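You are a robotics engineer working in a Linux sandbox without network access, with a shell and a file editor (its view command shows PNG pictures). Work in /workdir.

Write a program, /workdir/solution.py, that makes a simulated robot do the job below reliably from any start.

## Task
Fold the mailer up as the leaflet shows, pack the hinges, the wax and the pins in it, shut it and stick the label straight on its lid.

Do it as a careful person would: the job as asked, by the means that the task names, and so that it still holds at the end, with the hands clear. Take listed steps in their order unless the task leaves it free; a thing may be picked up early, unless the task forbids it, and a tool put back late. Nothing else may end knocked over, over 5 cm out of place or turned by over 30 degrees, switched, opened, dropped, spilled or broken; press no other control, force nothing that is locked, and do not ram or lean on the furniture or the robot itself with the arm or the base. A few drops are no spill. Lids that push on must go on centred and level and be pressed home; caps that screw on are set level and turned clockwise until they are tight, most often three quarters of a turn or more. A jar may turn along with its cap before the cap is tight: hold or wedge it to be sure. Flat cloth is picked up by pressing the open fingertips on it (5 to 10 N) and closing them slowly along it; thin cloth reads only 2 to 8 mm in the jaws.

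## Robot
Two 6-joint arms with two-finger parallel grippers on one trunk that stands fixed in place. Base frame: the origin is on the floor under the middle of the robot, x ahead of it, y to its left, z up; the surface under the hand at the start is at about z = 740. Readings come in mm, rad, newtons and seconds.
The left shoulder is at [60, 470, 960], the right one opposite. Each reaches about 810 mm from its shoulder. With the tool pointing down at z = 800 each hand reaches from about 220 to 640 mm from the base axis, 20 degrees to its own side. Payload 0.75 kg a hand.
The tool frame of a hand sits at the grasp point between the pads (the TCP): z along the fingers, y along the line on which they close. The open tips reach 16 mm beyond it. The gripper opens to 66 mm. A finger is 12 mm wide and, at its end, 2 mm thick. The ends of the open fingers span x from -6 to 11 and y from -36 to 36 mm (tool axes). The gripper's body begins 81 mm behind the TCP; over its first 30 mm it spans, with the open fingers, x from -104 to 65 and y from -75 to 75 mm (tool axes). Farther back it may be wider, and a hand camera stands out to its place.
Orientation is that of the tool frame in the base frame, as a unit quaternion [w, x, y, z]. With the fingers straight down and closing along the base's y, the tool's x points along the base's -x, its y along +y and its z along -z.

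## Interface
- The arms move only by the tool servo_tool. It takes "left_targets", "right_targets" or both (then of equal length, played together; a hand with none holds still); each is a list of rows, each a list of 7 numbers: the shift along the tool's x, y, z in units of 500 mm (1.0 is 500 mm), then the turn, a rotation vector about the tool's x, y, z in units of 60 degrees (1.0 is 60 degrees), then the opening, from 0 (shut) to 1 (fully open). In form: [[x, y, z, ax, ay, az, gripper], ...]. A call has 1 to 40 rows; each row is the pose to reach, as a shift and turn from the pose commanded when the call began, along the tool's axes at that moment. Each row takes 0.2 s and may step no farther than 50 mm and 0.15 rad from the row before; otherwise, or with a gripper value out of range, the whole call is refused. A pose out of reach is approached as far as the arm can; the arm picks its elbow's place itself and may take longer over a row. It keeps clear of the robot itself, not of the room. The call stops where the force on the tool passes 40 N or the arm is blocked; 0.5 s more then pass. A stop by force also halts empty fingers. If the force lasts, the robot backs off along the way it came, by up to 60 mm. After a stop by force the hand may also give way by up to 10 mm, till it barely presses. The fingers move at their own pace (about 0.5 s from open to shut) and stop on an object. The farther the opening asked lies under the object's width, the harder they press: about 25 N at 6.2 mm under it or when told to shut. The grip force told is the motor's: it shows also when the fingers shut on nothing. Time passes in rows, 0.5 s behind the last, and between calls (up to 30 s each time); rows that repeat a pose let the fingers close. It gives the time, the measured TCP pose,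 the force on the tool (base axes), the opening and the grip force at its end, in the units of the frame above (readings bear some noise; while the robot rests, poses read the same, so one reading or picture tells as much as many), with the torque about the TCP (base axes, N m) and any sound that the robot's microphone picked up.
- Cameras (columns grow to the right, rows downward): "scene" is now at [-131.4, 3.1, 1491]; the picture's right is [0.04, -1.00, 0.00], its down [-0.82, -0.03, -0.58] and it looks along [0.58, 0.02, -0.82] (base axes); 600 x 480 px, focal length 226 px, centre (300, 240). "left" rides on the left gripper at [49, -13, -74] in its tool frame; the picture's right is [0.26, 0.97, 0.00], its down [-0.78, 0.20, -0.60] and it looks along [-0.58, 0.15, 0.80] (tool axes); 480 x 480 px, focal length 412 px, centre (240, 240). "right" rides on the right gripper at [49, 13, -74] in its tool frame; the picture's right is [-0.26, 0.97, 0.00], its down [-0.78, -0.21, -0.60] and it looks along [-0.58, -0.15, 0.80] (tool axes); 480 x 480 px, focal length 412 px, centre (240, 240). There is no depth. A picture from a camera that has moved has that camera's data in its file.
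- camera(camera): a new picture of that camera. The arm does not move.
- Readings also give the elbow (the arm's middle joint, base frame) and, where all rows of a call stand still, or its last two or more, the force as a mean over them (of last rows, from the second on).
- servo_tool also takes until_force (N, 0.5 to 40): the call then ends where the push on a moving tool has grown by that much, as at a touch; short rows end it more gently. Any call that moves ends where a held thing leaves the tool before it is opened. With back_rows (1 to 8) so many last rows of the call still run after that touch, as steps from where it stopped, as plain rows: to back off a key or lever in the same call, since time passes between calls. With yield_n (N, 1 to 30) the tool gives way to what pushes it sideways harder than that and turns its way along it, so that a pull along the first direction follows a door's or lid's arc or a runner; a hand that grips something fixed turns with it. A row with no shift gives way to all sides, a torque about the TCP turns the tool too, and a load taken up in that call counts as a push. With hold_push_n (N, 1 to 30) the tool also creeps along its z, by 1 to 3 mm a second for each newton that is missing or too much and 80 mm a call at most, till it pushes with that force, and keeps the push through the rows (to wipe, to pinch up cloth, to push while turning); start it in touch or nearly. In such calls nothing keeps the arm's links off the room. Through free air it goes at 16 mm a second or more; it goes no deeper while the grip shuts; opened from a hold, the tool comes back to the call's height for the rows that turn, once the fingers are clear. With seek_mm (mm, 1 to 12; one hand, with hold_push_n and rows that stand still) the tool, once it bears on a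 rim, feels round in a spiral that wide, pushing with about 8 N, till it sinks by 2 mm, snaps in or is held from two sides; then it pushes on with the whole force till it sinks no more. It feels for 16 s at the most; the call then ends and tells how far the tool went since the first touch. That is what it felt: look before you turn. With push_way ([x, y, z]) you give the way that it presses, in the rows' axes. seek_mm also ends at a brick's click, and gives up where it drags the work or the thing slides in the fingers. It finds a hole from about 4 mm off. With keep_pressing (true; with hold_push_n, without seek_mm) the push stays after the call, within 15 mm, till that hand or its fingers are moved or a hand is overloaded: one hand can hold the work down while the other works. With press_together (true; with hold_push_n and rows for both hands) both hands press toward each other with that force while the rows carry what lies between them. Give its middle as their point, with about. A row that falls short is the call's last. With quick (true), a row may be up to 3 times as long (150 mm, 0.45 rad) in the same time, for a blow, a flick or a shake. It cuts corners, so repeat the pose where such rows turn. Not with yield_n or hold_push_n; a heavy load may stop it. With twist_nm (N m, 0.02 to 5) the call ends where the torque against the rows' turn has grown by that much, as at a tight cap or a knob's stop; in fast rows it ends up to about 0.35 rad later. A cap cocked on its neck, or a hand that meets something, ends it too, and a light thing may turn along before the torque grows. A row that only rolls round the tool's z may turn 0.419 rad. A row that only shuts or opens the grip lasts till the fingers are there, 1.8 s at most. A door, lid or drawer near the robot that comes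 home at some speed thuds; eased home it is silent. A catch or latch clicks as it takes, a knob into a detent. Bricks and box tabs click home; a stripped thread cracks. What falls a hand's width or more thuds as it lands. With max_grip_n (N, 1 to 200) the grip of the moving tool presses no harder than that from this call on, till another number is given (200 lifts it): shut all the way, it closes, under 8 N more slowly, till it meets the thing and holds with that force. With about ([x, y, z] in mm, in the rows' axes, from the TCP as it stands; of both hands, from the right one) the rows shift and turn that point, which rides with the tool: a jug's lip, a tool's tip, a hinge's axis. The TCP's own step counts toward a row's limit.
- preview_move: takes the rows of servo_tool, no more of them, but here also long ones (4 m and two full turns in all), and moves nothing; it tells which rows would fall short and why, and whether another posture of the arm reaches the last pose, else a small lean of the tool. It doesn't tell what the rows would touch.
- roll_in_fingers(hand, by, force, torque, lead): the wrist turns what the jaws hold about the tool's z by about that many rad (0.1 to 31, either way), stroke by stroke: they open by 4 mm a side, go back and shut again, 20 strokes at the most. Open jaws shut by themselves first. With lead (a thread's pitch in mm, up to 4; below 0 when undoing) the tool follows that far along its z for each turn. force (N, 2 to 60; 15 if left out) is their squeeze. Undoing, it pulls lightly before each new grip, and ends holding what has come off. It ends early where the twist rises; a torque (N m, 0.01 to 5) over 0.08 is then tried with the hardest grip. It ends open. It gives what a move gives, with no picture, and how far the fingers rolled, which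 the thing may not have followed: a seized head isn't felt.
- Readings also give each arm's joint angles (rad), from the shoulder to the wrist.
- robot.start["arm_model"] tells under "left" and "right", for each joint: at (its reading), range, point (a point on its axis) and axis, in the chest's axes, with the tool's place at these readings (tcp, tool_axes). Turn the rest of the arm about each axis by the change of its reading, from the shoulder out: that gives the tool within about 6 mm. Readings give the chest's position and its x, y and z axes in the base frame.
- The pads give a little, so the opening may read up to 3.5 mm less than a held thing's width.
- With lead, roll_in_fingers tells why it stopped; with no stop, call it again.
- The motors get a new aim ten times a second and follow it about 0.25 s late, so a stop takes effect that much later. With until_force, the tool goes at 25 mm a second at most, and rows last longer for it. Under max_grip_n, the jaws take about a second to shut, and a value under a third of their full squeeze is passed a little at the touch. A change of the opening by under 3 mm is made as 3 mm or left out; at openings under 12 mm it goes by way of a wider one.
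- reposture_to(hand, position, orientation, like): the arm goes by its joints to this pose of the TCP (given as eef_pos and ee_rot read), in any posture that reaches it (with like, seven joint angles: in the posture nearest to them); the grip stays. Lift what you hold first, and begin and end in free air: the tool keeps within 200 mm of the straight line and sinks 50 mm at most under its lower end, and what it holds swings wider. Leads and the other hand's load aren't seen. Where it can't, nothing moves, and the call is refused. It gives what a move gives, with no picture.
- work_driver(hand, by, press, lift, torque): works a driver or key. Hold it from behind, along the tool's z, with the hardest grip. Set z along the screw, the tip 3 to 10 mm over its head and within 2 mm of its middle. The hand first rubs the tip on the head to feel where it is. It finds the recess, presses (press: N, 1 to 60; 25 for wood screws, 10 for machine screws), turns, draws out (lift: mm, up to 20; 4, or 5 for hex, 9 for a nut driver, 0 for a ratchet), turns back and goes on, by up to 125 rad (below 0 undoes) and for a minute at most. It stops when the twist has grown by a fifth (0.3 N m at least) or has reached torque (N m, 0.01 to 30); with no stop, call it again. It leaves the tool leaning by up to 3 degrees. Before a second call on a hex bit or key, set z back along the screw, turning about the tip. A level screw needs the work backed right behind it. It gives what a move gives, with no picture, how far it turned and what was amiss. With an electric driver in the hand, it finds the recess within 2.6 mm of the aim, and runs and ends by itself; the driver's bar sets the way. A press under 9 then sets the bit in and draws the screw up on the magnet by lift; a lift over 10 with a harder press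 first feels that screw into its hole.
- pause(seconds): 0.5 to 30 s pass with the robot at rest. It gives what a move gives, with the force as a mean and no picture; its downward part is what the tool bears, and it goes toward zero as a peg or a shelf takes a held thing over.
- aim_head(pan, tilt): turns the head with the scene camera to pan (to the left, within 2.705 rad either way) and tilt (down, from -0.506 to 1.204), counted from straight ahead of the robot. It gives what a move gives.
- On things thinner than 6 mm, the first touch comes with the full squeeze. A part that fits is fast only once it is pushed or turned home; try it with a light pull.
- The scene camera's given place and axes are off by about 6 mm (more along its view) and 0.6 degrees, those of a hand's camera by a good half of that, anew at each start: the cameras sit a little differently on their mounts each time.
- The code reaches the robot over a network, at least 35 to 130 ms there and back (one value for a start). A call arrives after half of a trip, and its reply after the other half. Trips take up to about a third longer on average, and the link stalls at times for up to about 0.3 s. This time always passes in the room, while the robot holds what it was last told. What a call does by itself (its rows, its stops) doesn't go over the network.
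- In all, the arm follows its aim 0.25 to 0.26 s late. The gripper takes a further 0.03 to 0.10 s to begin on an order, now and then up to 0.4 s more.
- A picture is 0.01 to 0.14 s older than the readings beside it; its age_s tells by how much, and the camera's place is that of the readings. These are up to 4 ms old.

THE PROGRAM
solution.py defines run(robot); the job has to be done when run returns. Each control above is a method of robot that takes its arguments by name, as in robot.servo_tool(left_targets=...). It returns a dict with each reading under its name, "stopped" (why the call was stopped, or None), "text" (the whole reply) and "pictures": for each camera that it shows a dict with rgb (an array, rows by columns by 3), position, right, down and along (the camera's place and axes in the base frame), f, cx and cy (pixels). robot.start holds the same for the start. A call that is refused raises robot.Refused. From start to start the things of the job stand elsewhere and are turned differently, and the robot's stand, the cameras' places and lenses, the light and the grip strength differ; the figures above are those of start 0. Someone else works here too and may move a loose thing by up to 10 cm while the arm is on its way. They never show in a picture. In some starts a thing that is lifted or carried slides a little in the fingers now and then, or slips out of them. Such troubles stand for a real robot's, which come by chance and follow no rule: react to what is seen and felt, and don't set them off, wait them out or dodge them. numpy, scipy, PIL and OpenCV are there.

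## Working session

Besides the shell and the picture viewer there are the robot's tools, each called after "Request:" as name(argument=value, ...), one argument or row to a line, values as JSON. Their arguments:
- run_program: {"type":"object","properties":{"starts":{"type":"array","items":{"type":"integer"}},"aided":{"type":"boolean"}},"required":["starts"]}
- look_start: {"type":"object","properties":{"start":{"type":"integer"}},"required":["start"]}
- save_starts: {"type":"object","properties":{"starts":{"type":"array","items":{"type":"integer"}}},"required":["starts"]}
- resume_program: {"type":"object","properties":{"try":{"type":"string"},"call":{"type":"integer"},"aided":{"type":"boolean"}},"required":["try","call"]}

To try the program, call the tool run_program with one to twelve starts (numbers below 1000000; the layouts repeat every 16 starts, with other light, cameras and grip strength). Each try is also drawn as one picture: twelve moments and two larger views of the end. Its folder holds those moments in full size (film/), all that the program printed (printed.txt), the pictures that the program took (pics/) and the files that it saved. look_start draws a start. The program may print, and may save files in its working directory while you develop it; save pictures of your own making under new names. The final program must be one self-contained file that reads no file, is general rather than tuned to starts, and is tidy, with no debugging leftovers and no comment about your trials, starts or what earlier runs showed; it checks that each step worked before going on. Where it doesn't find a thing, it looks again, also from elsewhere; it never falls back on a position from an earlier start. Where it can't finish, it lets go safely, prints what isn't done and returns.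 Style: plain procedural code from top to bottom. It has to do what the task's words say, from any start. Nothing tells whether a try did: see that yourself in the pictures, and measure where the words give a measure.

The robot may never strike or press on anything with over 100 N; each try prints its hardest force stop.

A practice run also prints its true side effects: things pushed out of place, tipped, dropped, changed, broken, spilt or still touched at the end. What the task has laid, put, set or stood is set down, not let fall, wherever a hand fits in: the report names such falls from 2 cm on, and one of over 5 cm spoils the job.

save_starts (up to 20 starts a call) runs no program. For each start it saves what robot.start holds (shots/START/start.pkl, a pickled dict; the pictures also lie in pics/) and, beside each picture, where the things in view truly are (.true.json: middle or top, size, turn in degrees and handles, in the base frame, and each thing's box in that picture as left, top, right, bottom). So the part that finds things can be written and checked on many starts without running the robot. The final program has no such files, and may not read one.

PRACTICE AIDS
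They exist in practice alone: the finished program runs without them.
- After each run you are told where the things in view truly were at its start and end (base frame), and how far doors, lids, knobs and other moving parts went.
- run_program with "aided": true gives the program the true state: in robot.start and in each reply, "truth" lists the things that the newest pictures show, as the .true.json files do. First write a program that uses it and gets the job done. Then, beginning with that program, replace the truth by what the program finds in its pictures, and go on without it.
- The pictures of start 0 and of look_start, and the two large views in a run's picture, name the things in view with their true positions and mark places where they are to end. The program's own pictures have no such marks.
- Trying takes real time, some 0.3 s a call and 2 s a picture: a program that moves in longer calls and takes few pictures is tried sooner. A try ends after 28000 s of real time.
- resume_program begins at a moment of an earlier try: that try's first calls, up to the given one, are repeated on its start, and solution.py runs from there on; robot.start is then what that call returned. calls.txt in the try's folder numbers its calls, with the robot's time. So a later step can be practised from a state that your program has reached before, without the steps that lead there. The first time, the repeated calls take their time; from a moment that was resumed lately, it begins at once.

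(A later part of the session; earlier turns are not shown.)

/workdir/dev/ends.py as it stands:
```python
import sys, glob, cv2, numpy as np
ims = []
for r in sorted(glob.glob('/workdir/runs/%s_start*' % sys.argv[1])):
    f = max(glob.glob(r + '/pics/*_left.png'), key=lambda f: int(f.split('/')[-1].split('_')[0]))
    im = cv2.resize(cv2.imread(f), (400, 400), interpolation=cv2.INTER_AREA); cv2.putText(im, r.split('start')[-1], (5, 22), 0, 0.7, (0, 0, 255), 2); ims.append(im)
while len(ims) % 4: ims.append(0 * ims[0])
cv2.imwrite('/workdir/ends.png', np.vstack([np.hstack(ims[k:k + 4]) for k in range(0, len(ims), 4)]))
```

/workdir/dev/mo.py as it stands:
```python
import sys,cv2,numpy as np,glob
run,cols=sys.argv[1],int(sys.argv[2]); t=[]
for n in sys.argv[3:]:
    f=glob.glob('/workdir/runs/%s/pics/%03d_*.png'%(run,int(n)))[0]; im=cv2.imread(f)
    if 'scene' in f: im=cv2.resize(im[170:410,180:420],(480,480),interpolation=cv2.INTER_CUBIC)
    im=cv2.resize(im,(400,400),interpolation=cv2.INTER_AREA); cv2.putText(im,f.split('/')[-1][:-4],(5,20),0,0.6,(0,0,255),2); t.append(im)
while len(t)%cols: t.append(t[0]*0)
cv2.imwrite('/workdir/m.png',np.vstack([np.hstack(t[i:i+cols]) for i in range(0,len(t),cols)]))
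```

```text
truly, at the start (base frame, mm): mailer middle [289.0, 159.0, 741.0], turned -90.0 degrees; hinges middle [263.0, 447.0, 753.0], turned -173.0 degrees; mailer inside top [293.0, 159.0, 743.0], turned -90.0 degrees; wax middle [607.0, 330.0, 750.0], turned 83.0 degrees; pins middle [437.0, 401.0, 752.0], turned -27.0 degrees; label middle [507.0, -191.0, 815.0], turned -53.0 degrees; mailer right outer wall middle [288.0, 33.0, 741.0], turned to -0.0 degrees (shut 90.0, open 0.0); mailer right wall top middle [287.0, 2.0, 741.0], turned to 0.0 degrees (shut 90.0, open 0.0); mailer right front ear middle [207.0, 41.0, 741.0], turned to -0.0 degrees (shut 90.0, open 0.0); mailer right inner wall middle [287.0, -29.0, 741.0], turned to 0.0 degrees (shut 90.0, open 0.0); mailer right back ear middle [368.0, 39.0, 741.0], turned to 0.0 degrees (shut 90.0, open 0.0); mailer front wall middle [207.0, 159.0, 741.0], turned to 0.0 degrees (shut 90.0, open 0.0); mailer back wall middle [370.0, 158.0, 741.0], turned to -0.0 degrees (shut 90.0, open 0.0); mailer right lid wing middle [450.0, 50.0, 741.0], turned to 0.0 degrees (shut 90.0, open 0.0); mailer lid middle [450.0, 157.0, 741.0], turned to -0.0 degrees (shut 90.0, open 0.0); mailer left outer wall middle [290.0, 285.0, 741.0], turned to -0.0 degrees (shut 90.0, open 0.0)
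truly, at the end (base frame, mm): label middle [382.0, 57.0, 796.0], turned 52.0 degrees; cubby divider middle [380.0, -709.0, 778.0], turned 0.0 degrees; cubby divider middle [380.0, -751.0, 778.0], turned 0.0 degrees; divider block middle [380.0, -730.0, 751.0], turned -90.0 degrees
truly, parts that move: mailer right outer wall turns from 90 (shut) to 0 (open) degrees: -0 at the start, -0.1 to 90.5 on the way, 89.5 at the end; mailer right wall top turns from 90 (shut) to 0 (open) degrees: 0 at the start, -0.5 to 98.3 on the way, 89.4 at the end; mailer right front ear turns from 90 (shut) to 0 (open) degrees: -0 at the start, -27.9 to 148.5 on the way, 89.5 at the end; mailer right inner wall turns from 90 (shut) to 0 (open) degrees: 0 at the start, -0.1 to 101 on the way, 89.8 at the end; mailer right back ear turns from 90 (shut) to 0 (open) degrees: 0 at the start, -31.2 to 150.1 on the way, 89.5 at the end; mailer front wall turns from 90 (shut) to 0 (open) degrees: 0 at the start, 0 to 146.5 on the way, 89.1 at the end; mailer back wall turns from 90 (shut) to 0 (open) degrees: -0 at the start, -0 to 147.6 on the way, 91.4 at the end; mailer right lid wing turns from 90 (shut) to 0 (open) degrees: 0 at the start, 0 to 159.1 on the way, 91.8 at the end
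Next step: fold back (back)
Next step: pinch up (tuck)
Next step: fold front (front)
Next step: pinch up (front)
Next step: pinch up (front)
Next step: pinch up (inner-, inner+)
Next step: pinch up (inner-)
Next step: fold ear (back ear-, front ear-, back ear+, front ear+)
Next step: fold ear (front ear-, back ear+, front ear+)
Next step: fold ear (back ear+, front ear+)
Next step: fold ear (front ear+)
Next step: roll side (-, +)
Next step: square up (back)
Next step: roll side (+)
Next step: fold wing (wing-, wing+)
Next step: fold wing (wing-)
Next step: fold tuck (tuck)
Next step: tuck in (lid)
Done: the mailer is folded, packed, shut and labelled.

start 175: the program ran to its end; ended at 3873 s after 1418 calls; force stops 0; side effects: none; picture: runs/133_start175/film.png
truly, at the start (base frame, mm): mailer middle [346.0, 159.0, 741.0], turned -76.0 degrees; hinges middle [369.0, 561.0, 753.0], turned 147.0 degrees; mailer inside top [350.0, 160.0, 743.0], turned -76.0 degrees; wax middle [315.0, 451.0, 750.0], turned 42.0 degrees; pins middle [492.0, 412.0, 752.0], turned -170.0 degrees; label middle [362.0, -245.0, 815.0], turned -95.0 degrees; mailer right front ear middle [297.0, 24.0, 741.0], turned to -0.0 degrees (shut 90.0, open 0.0); mailer right outer wall middle [376.0, 36.0, 741.0], turned to -0.0 degrees (shut 90.0, open 0.0); mailer right wall top middle [384.0, 6.0, 741.0], turned to 0.0 degrees (shut 90.0, open 0.0); mailer right inner wall middle [391.0, -23.0, 741.0], turned to 0.0 degrees (shut 90.0, open 0.0); mailer left inner wall middle [302.0, 340.0, 741.0], turned to 0.0 degrees (shut 90.0, open 0.0); mailer front wall middle [267.0, 139.0, 741.0], turned to 0.0 degrees (shut 90.0, open 0.0); mailer left wall top middle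 [309.0, 311.0, 741.0], turned to 0.0 degrees (shut 90.0, open 0.0); mailer left back ear middle [396.0, 293.0, 741.0], turned to 0.0 degrees (shut 90.0, open 0.0); mailer right back ear middle [452.0, 63.0, 741.0], turned to 0.0 degrees (shut 90.0, open 0.0); mailer left outer wall middle [316.0, 281.0, 741.0], turned to -0.0 degrees (shut 90.0, open 0.0)
truly, at the end (base frame, mm): label middle [413.0, 108.0, 796.0], turned 51.0 degrees; label feeder middle [410.0, -250.0, 777.0], turned -95.0 degrees; cubby divider middle [430.0, -759.0, 778.0], turned 0.0 degrees
truly, parts that move: mailer right front ear turns from 90 (shut) to 0 (open) degrees: -0 at the start, -25.9 to 148.4 on the way, 89.5 at the end; mailer right outer wall turns from 90 (shut) to 0 (open) degrees: -0 at the start, -0.1 to 90.5 on the way, 89.5 at the end; mailer right wall top turns from 90 (shut) to 0 (open) degrees: 0 at the start, -0.2 to 98.2 on the way, 88.2 at the end; mailer right inner wall turns from 90 (shut) to 0 (open) degrees: 0 at the start, -0.1 to 100.5 on the way, 91 at the end; mailer left inner wall turns from 90 (shut) to 0 (open) degrees: 0 at the start, -0.1 to 100.5 on the way, 91.7 at the end; mailer front wall turns from 90 (shut) to 0 (open) degrees: 0 at the start, 0 to 145.8 on the way, 89.1 at the end; mailer left wall top turns from 90 (shut) to 0 (open) degrees: 0 at the start, -0.8 to 97.5 on the way, 87.6 at the end; mailer left back ear turns from 90 (shut) to 0 (open) degrees: 0 at the start, -55 to 149.6 on the way, 89.5 at the end
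Next step: fold back (back)
Next step: pinch up (tuck)
Next step: fold front (front)
Next step: pinch up (front)
Next step: pinch up (front)
Next step: fold front (front)
Next step: pinch up (inner-, inner+)
Next step: pinch up (inner-)
Next step: fold ear (back ear-, front ear-, back ear+, front ear+)
Next step: fold ear (front ear-, back ear+, front ear+)
Next step: fold ear (back ear+, front ear+)
Next step: fold ear (front ear+)
Next step: roll side (-, +)
Next step: square up (front, back)
Next step: roll side (+)
Next step: fold wing (wing-, wing+)
Next step: fold wing (wing-)
Next step: fold tuck (tuck)
Next step: tuck in (lid)
Done: the mailer is folded, packed, shut and labelled.

start 176: the program ran to its end; ended at 3772 s after 1366 calls; force stops 0; side effects: none; picture: runs/133_start176/film.png
truly, at the start (base frame, mm): mailer middle [345.0, 48.0, 741.0], turned -8.0 degrees; hinges middle [341.0, 455.0, 753.0], turned 104.0 degrees; mailer inside top [345.0, 52.0, 743.0], turned -8.0 degrees; wax middle [566.0, 404.0, 750.0], turned 119.0 degrees; pins middle [239.0, 336.0, 752.0], turned 27.0 degrees; label middle [502.0, -200.0, 815.0], turned -127.0 degrees; mailer front wall middle [333.0, -33.0, 741.0], turned to 0.0 degrees (shut 90.0, open 0.0); mailer left front ear middle [216.0, -14.0, 741.0], turned to -0.0 degrees (shut 90.0, open 0.0); mailer left outer wall middle [220.0, 66.0, 741.0], turned to -0.0 degrees (shut 90.0, open 0.0); mailer back wall middle [357.0, 128.0, 741.0], turned to -0.0 degrees (shut 90.0, open 0.0); mailer left back ear middle [239.0, 144.0, 741.0], turned to 0.0 degrees (shut 90.0, open 0.0); mailer tuck flap middle [379.0, 283.0, 741.0], turned to -0.0 degrees (shut 90.0, open 0.0);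 mailer right front ear middle [450.0, -49.0, 741.0], turned to -0.0 degrees (shut 90.0, open 0.0); mailer right outer wall middle [469.0, 29.0, 741.0], turned to -0.0 degrees (shut 90.0, open 0.0); mailer lid middle [368.0, 207.0, 741.0], turned to -0.0 degrees (shut 90.0, open 0.0); mailer left lid wing middle [263.0, 224.0, 741.0], turned to 0.0 degrees (shut 90.0, open 0.0)
truly, at the end (base frame, mm): label middle [417.0, 68.0, 796.0], turned -66.0 degrees; mailer left wall top middle [370.0, 173.0, 797.0], turned to 90.5 degrees (shut 90.0, open 0.0); mailer left outer wall middle [368.0, 176.0, 769.0], turned to 89.5 degrees (shut 90.0, open 0.0)
truly, parts that move: mailer front wall turns from 90 (shut) to 0 (open) degrees: 0 at the start, 0 to 145.5 on the way, 89.4 at the end; mailer left front ear turns from 90 (shut) to 0 (open) degrees: -0 at the start, -25.6 to 147.1 on the way, 89.5 at the end; mailer left outer wall turns from 90 (shut) to 0 (open) degrees: -0 at the start, -0.1 to 90.5 on the way, 89.5 at the end; mailer back wall turns from 90 (shut) to 0 (open) degrees: -0 at the start, -0 to 154.5 on the way, 91 at the end; mailer left back ear turns from 90 (shut) to 0 (open) degrees: 0 at the start, -57.7 to 151 on the way, 89.5 at the end; mailer tuck flap turns from 90 (shut) to 0 (open) degrees: -0 at the start, -0 to 121.2 on the way, 88 at the end; mailer right front ear turns from 90 (shut) to 0 (open) degrees: -0 at the start, -25.6 to 148.4 on the way, 89.5 at the end; mailer right outer wall turns from 90 (shut) to 0 (open) degrees: -0 at the start, -0.1 to 90.5 on the way, 89.5 at the end
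Next step: fold back (back)
Next step: pinch up (tuck)
Next step: fold front (front)
Next step: pinch up (front)
Next step: pinch up (front)
Next step: pinch up (inner-, inner+)
Next step: pinch up (inner+)
Next step: fold ear (back ear-, front ear-, back ear+, front ear+)
Next step: fold ear (front ear-, back ear+, front ear+)
Next step: fold ear (back ear+, front ear+)
Next step: fold ear (front ear+)
Next step: roll side (-, +)
Next step: square up (front, back)
Next step: roll side (-)
Next step: fold wing (wing-, wing+)
Next step: fold wing (wing-)
Next step: fold tuck (tuck)
Next step: tuck in (lid)
Done: the mailer is folded, packed, shut and labelled.

start 177: the program ran to its end; ended at 3431 s after 1242 calls; force stops 0; side effects: none; picture: runs/133_start177/film.png
truly, at the start (base frame, mm): mailer middle [317.0, 170.0, 741.0], turned -66.0 degrees; hinges middle [385.0, 534.0, 753.0], turned 21.0 degrees; mailer inside top [321.0, 172.0, 743.0], turned -66.0 degrees; wax middle [565.0, 501.0, 750.0], turned 4.0 degrees; pins middle [365.0, 408.0, 752.0], turned 164.0 degrees; label middle [471.0, -257.0, 815.0], turned -88.0 degrees; mailer right front ear middle [291.0, 29.0, 741.0], turned to -0.0 degrees (shut 90.0, open 0.0); mailer front wall middle [242.0, 137.0, 741.0], turned to 0.0 degrees (shut 90.0, open 0.0); mailer right outer wall middle [367.0, 54.0, 741.0], turned to -0.0 degrees (shut 90.0, open 0.0); mailer right wall top middle [380.0, 26.0, 741.0], turned to 0.0 degrees (shut 90.0, open 0.0); mailer right inner wall middle [392.0, -2.0, 741.0], turned to 0.0 degrees (shut 90.0, open 0.0); mailer right back ear middle [438.0, 93.0, 741.0], turned to 0.0 degrees (shut 90.0, open 0.0); mailer left lid wing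 middle [423.0, 333.0, 741.0], turned to 0.0 degrees (shut 90.0, open 0.0); mailer left back ear middle [343.0, 311.0, 741.0], turned to 0.0 degrees (shut 90.0, open 0.0); mailer back wall middle [392.0, 203.0, 741.0], turned to -0.0 degrees (shut 90.0, open 0.0); mailer left inner wall middle [242.0, 341.0, 741.0], turned to 0.0 degrees (shut 90.0, open 0.0)
truly, at the end (base frame, mm): label middle [386.0, 23.0, 796.0], turned 42.0 degrees
truly, parts that move: mailer right front ear turns from 90 (shut) to 0 (open) degrees: -0 at the start, -27.9 to 148 on the way, 89.5 at the end; mailer front wall turns from 90 (shut) to 0 (open) degrees: 0 at the start, 0 to 146.4 on the way, 89.3 at the end; mailer right outer wall turns from 90 (shut) to 0 (open) degrees: -0 at the start, -0.1 to 90.5 on the way, 89.5 at the end; mailer right wall top turns from 90 (shut) to 0 (open) degrees: 0 at the start, -0.2 to 98.3 on the way, 89.4 at the end; mailer right inner wall turns from 90 (shut) to 0 (open) degrees: 0 at the start, 0 to 111.2 on the way, 89.8 at the end; mailer right back ear turns from 90 (shut) to 0 (open) degrees: 0 at the start, -27.9 to 154 on the way, 89.5 at the end; mailer left lid wing turns from 90 (shut) to 0 (open) degrees: 0 at the start, 0 to 157 on the way, 91.5 at the end; mailer left back ear turns from 90 (shut) to 0 (open) degrees: 0 at the start, -27.9 to 149.7 on the way, 89.5 at the end
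Next step: fold back (back)
Next step: pinch up (tuck)
Next step: fold front (front)
Next step: pinch up (front)
Next step: pinch up (inner-, inner+)
Next step: pinch up (inner-)
Next step: fold ear (back ear-, front ear-, back ear+, front ear+)
Next step: fold ear (front ear-, back ear+, front ear+)
Next step: fold ear (back ear+, front ear+)
Next step: fold ear (front ear+)
Next step: roll side (-, +)
Next step: square up (front, back)
Next step: roll side (+)
Next step: fold wing (wing-, wing+)
Next step: fold wing (wing-)
Next step: fold tuck (tuck)
Next step: tuck in (lid)
Next step: tuck in (lid)
Next step: tuck in (lid)
Done: the mailer is folded, packed, shut and labelled.

start 178: the program ran to its end; ended at 3614 s after 1300 calls; force stops 0; side effects: none; picture: runs/133_start178/film.png
truly, at the start (base frame, mm): mailer middle [393.0, 126.0, 741.0], turned -75.0 degrees; hinges middle [579.0, 580.0, 753.0], turned -132.0 degrees; mailer inside top [397.0, 127.0, 743.0], turned -75.0 degrees; wax middle [558.0, 397.0, 750.0], turned 50.0 degrees; pins middle [452.0, 448.0, 752.0], turned 141.0 degrees; mailer front wall middle [315.0, 105.0, 741.0], turned to 0.0 degrees (shut 90.0, open 0.0); mailer right front ear middle [347.0, -9.0, 741.0], turned to -0.0 degrees (shut 90.0, open 0.0); mailer right outer wall middle [426.0, 4.0, 741.0], turned to -0.0 degrees (shut 90.0, open 0.0); mailer right wall top middle [434.0, -25.0, 741.0], turned to 0.0 degrees (shut 90.0, open 0.0); mailer left front ear middle [285.0, 220.0, 741.0], turned to -0.0 degrees (shut 90.0, open 0.0); mailer right inner wall middle [442.0, -55.0, 741.0], turned to 0.0 degrees (shut 90.0, open 0.0); mailer left inner wall middle [344.0, 307.0, 741.0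], turned to 0.0 degrees (shut 90.0, open 0.0); mailer left wall top middle [352.0, 277.0, 741.0], turned to 0.0 degrees (shut 90.0, open 0.0); mailer left back ear middle [440.0, 261.0, 741.0], turned to 0.0 degrees (shut 90.0, open 0.0); mailer right back ear middle [501.0, 32.0, 741.0], turned to 0.0 degrees (shut 90.0, open 0.0); mailer back wall middle [472.0, 147.0, 741.0], turned to -0.0 degrees (shut 90.0, open 0.0)
truly, at the end (base frame, mm): label middle [438.0, 15.0, 796.0], turned 43.0 degrees
truly, parts that move: mailer front wall turns from 90 (shut) to 0 (open) degrees: 0 at the start, 0 to 141.8 on the way, 89.1 at the end; mailer right front ear turns from 90 (shut) to 0 (open) degrees: -0 at the start, -14.8 to 146.4 on the way, 89.5 at the end; mailer right outer wall turns from 90 (shut) to 0 (open) degrees: -0 at the start, -0.1 to 90.5 on the way, 89.5 at the end; mailer right wall top turns from 90 (shut) to 0 (open) degrees: 0 at the start, -0.8 to 98.4 on the way, 88.2 at the end; mailer left front ear turns from 90 (shut) to 0 (open) degrees: -0 at the start, -14.8 to 141.9 on the way, 89.5 at the end; mailer right inner wall turns from 90 (shut) to 0 (open) degrees: 0 at the start, -0.2 to 110.7 on the way, 91.1 at the end; mailer left inner wall turns from 90 (shut) to 0 (open) degrees: 0 at the start, 0 to 111.2 on the way, 91.9 at the end; mailer left wall top turns from 90 (shut) to 0 (open) degrees: 0 at the start, -1.3 to 90.2 on the way, 87.3 at the end
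Next step: fold back (back)
Next step: pinch up (tuck)
Next step: fold front (front)
Next step: pinch up (front)
Next step: pinch up (inner-, inner+)
Next step: pinch up (inner-)
Next step: fold ear (back ear-, front ear-, back ear+, front ear+)
Next step: fold ear (front ear-, back ear+, front ear+)
Next step: fold ear (front ear-, front ear+)
Next step: fold ear (front ear-)
Next step: roll side (-, +)
Next step: square up (back)
Next step: roll side (+)
Next step: fold wing (wing-, wing+)
Next step: fold wing (wing-)
Next step: fold tuck (tuck)
Next step: tuck in (lid)
Done: the mailer is folded, packed, shut and labelled.

start 183: the program ran to its end; ended at 3903 s after 1445 calls; force stops 0; side effects: none; picture: runs/133_start183/film.png
truly, at the start (base frame, mm): mailer middle [365.0, 29.0, 741.0], turned -107.0 degrees; hinges middle [320.0, 397.0, 753.0], turned -41.0 degrees; mailer inside top [369.0, 28.0, 743.0], turned -107.0 degrees; wax middle [482.0, 465.0, 750.0], turned -83.0 degrees; pins middle [619.0, 186.0, 752.0], turned 80.0 degrees; label middle [417.0, -301.0, 815.0], turned -75.0 degrees; mailer right outer wall middle [327.0, -92.0, 741.0], turned to -0.0 degrees (shut 90.0, open 0.0); mailer right wall top middle [318.0, -121.0, 741.0], turned to 0.0 degrees (shut 90.0, open 0.0); mailer right back ear middle [406.0, -108.0, 741.0], turned to 0.0 degrees (shut 90.0, open 0.0); mailer right front ear middle [253.0, -61.0, 741.0], turned to -0.0 degrees (shut 90.0, open 0.0); mailer back wall middle [443.0, 4.0, 741.0], turned to -0.0 degrees (shut 90.0, open 0.0); mailer front wall middle [287.0, 53.0, 741.0], turned to 0.0 degrees (shut 90.0, open 0.0); mailer right inner wall middle [309.0, -150.0, 741.0],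 turned to 0.0 degrees (shut 90.0, open 0.0); mailer right lid wing middle [488.0, -122.0, 741.0], turned to 0.0 degrees (shut 90.0, open 0.0); mailer lid middle [519.0, -19.0, 741.0], turned to -0.0 degrees (shut 90.0, open 0.0); mailer left outer wall middle [402.0, 149.0, 741.0], turned to -0.0 degrees (shut 90.0, open 0.0)
truly, at the end (base frame, mm): label middle [394.0, 33.0, 796.0], turned 50.0 degrees; label feeder middle [466.0, -285.0, 777.0], turned -77.0 degrees
truly, parts that move: mailer right outer wall turns from 90 (shut) to 0 (open) degrees: -0 at the start, -0.1 to 90.5 on the way, 89.5 at the end; mailer right wall top turns from 90 (shut) to 0 (open) degrees: 0 at the start, -0.4 to 98.5 on the way, 90.4 at the end; mailer right back ear turns from 90 (shut) to 0 (open) degrees: 0 at the start, -35.2 to 148.8 on the way, 89.5 at the end; mailer right front ear turns from 90 (shut) to 0 (open) degrees: -0 at the start, -20.3 to 147.4 on the way, 89.5 at the end; mailer back wall turns from 90 (shut) to 0 (open) degrees: -0 at the start, -0 to 148.5 on the way, 91.2 at the end; mailer front wall turns from 90 (shut) to 0 (open) degrees: 0 at the start, 0 to 143.6 on the way, 89.2 at the end; mailer right inner wall turns from 90 (shut) to 0 (open) degrees: 0 at the start, 0 to 104.6 on the way, 88.8 at the end; mailer right lid wing turns from 90 (shut) to 0 (open) degrees: 0 at the start, 0 to 158.8 on the way, 92.5 at the end
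Next step: fold back (back)
Next step: pinch up (tuck)
Next step: fold front (front)
Next step: pinch up (front)
Next step: pinch up (inner-, inner+)
Next step: pinch up (inner-)
Next step: fold ear (back ear-, front ear-, back ear+, front ear+)
Next step: fold ear (front ear-, back ear+, front ear+)
Next step: fold ear (back ear+, front ear+)
Next step: fold ear (front ear+)
Next step: roll side (-, +)
Next step: square up (front, back)
Next step: roll side (+)
Next step: fold wing (wing-, wing+)
Next step: fold wing (wing-)
Next step: fold tuck (tuck)
Next step: tuck in (lid)
Next step: tuck in (lid)
Done: the mailer is folded, packed, shut and labelled.
```

```bash
cd /workdir && cmp solution.py dev/bak133/solution_final.py && echo same; python dev/ends.py 133; python dev/verify.py 133; ls runs/133_start171/pics/*.png | sed 's/.*\///' | sort -n | tail -60 | tr '\n' ' '
```

```text
same
168 label 87 x 68 mm, askew -0.5 deg
169 label 93 x 72 mm, askew 0.7 deg
170 label 89 x 69 mm, askew -1.5 deg
171 label 323 x 286 mm, askew 19.1 deg
172 label 91 x 71 mm, askew -0.2 deg
173 label 91 x 71 mm, askew 0.3 deg
174 label 90 x 71 mm, askew 0.2 deg
175 label 90 x 69 mm, askew 2.3 deg
176 label 88 x 69 mm, askew -0.4 deg
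177 label 92 x 72 mm, askew -0.1 deg
178 label 90 x 71 mm, askew 0.3 deg
183 label 90 x 70 mm, askew 1.5 deg
1404_left.png 1430_left.png 1432_left.png 1434_left.png 1436_left.png 1438_left.png 1441_scene.png 1456_right.png 1458_right.png 1483_right.png 1485_right.png 1493_left.png 1499_left.png 1529_right.png 1531_right.png 1547_left.png 1549_left.png 1551_scene.png 1553_right.png 1555_scene.png 1573_left.png 1575_left.png 1577_scene.png 1592_left.png 1594_left.png 1608_right.png 1614_left.png 1615_left.png 1620_left.png 1623_left.png 1635_left.png 1637_left.png 1639_left.png 1641_scene.png 1642_scene.png 1649_left.png 1650_left.png 1655_left.png 1658_left.png 1670_left.png 1672_left.png 1674_left.png 1676_scene.png 1677_scene.png 1684_left.png 1685_left.png 1690_left.png 1693_left.png 1705_left.png 1707_left.png 1709_left.png 1711_scene.png 1712_scene.png 1717_left.png 1718_left.png 1723_left.png 1726_left.png 1738_left.png 1740_left.png 1742_left.png 
```

View /workdir/ends.png

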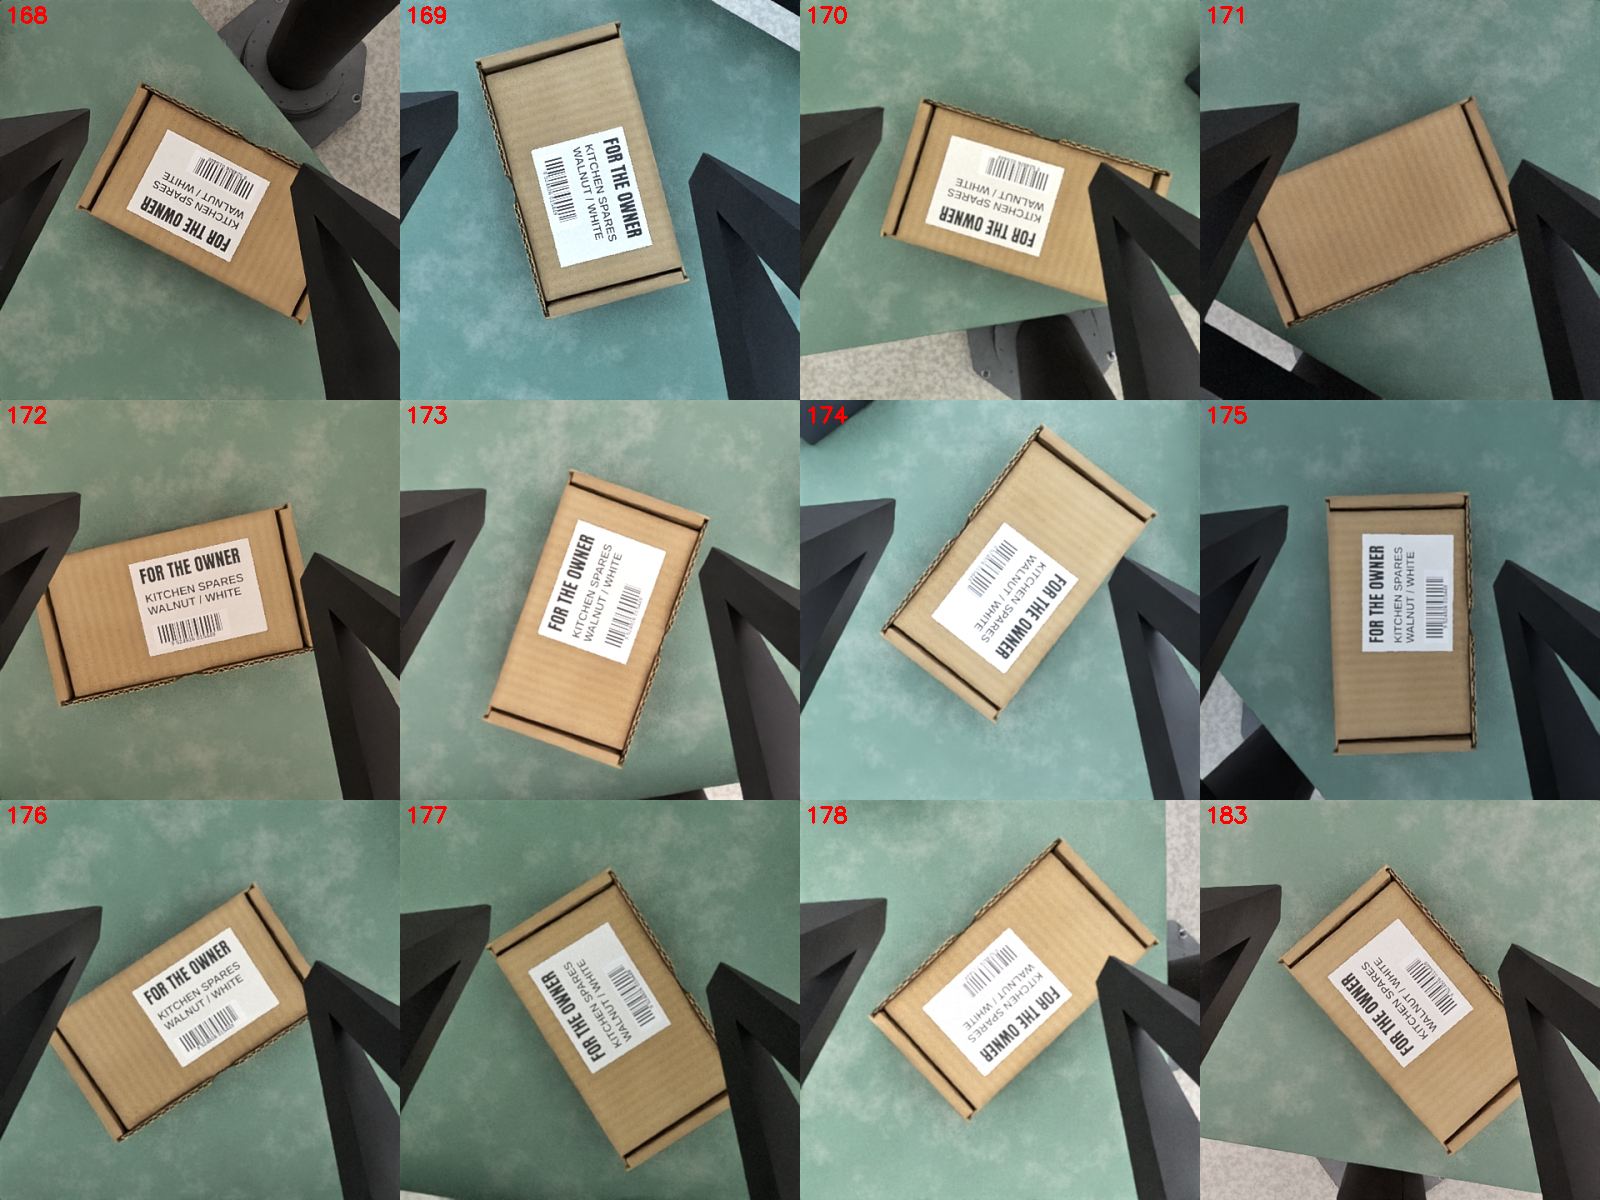

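View /workdir/packed.png

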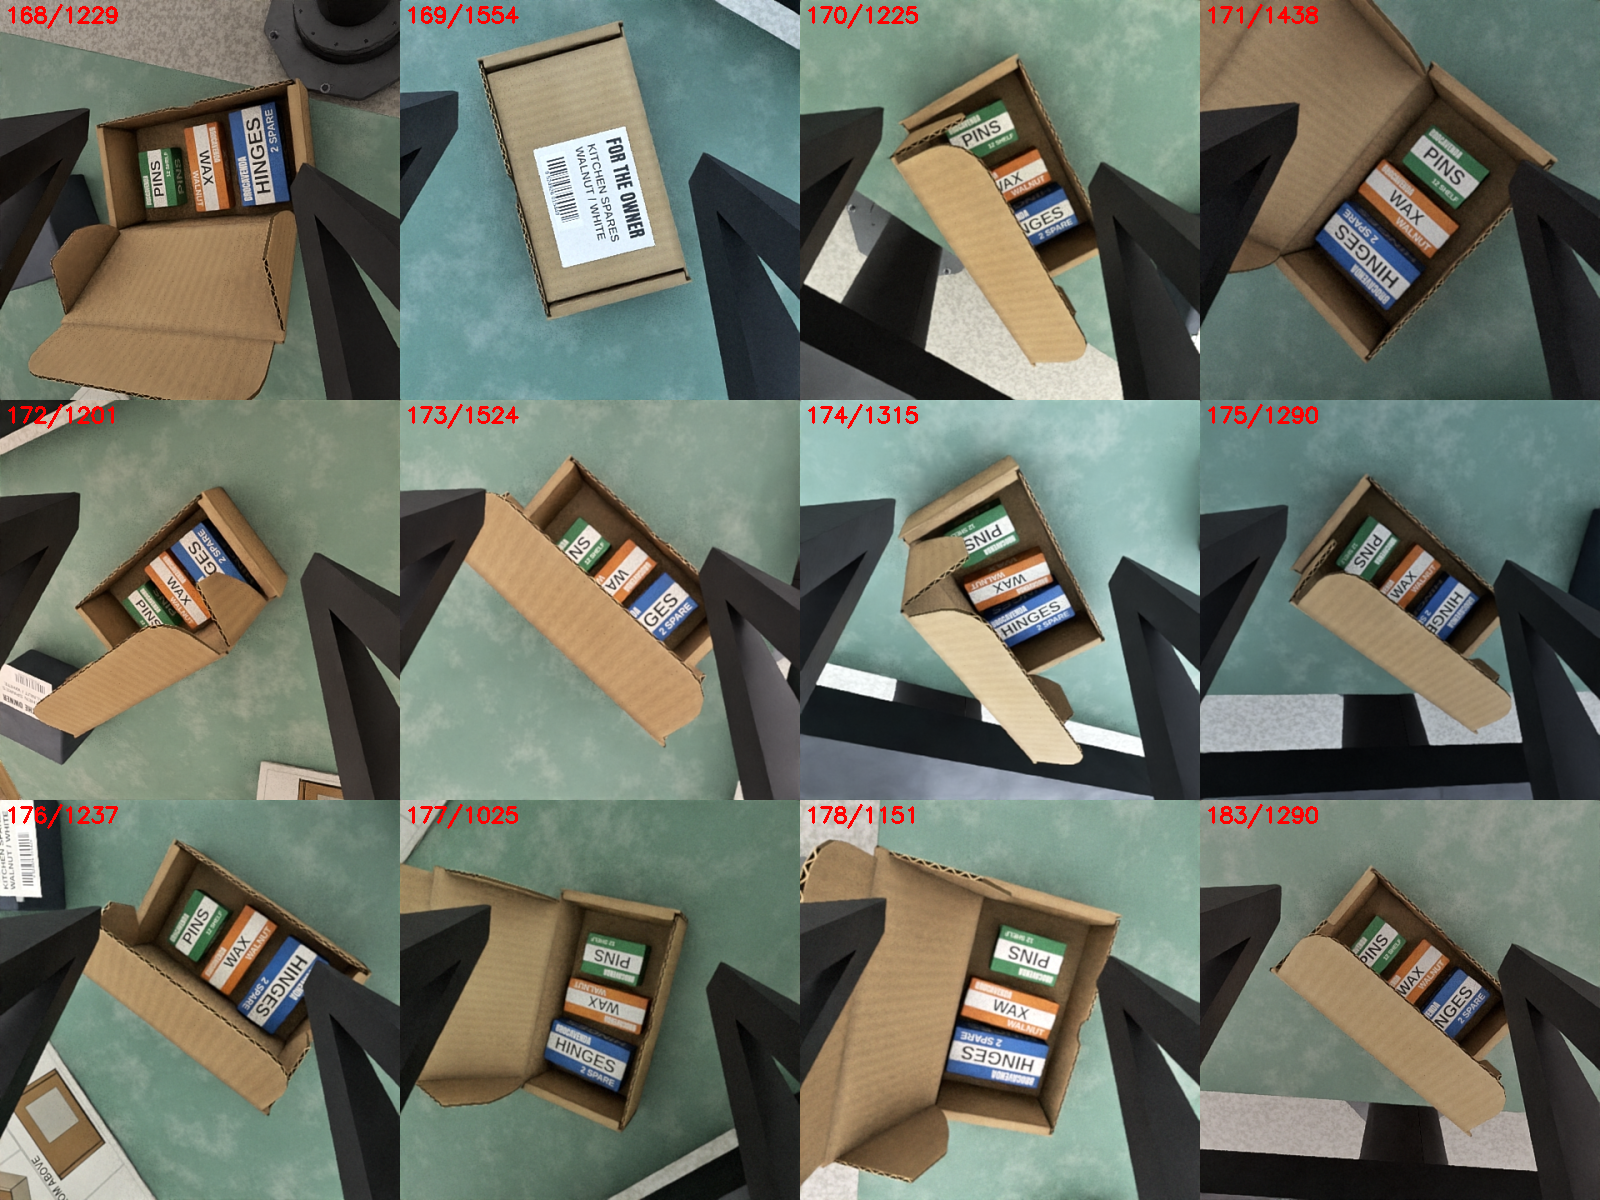

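```bash
cd /workdir && ls runs/133_start169/pics/*.png | sed 's/.*\///' | sort -n | tail -50 | tr '\n' ' '; python dev/mo.py 133_start171 4 1608 1614 1615 1620 1623 1649 1650 1655 1658 1685 1690 1693
```

```text
1161_left.png 1163_left.png 1165_left.png 1170_left.png 1194_left.png 1196_left.png 1198_left.png 1216_left.png 1218_left.png 1223_left.png 1237_left.png 1239_left.png 1242_left.png 1244_scene.png 1260_left.png 1262_left.png 1292_left.png 1294_left.png 1302_left.png 1308_left.png 1336_left.png 1338_left.png 1345_left.png 1350_left.png 1374_left.png 1376_left.png 1380_left.png 1385_left.png 1414_left.png 1416_left.png 1424_left.png 1429_left.png 1457_left.png 1459_left.png 1479_left.png 1481_left.png 1484_scene.png 1486_right.png 1488_scene.png 1502_left.png 1504_left.png 1518_right.png 1525_left.png 1526_left.png 1531_left.png 1536_left.png 1554_left.png 1607_left.png 1609_left.png 1611_left.png 
```

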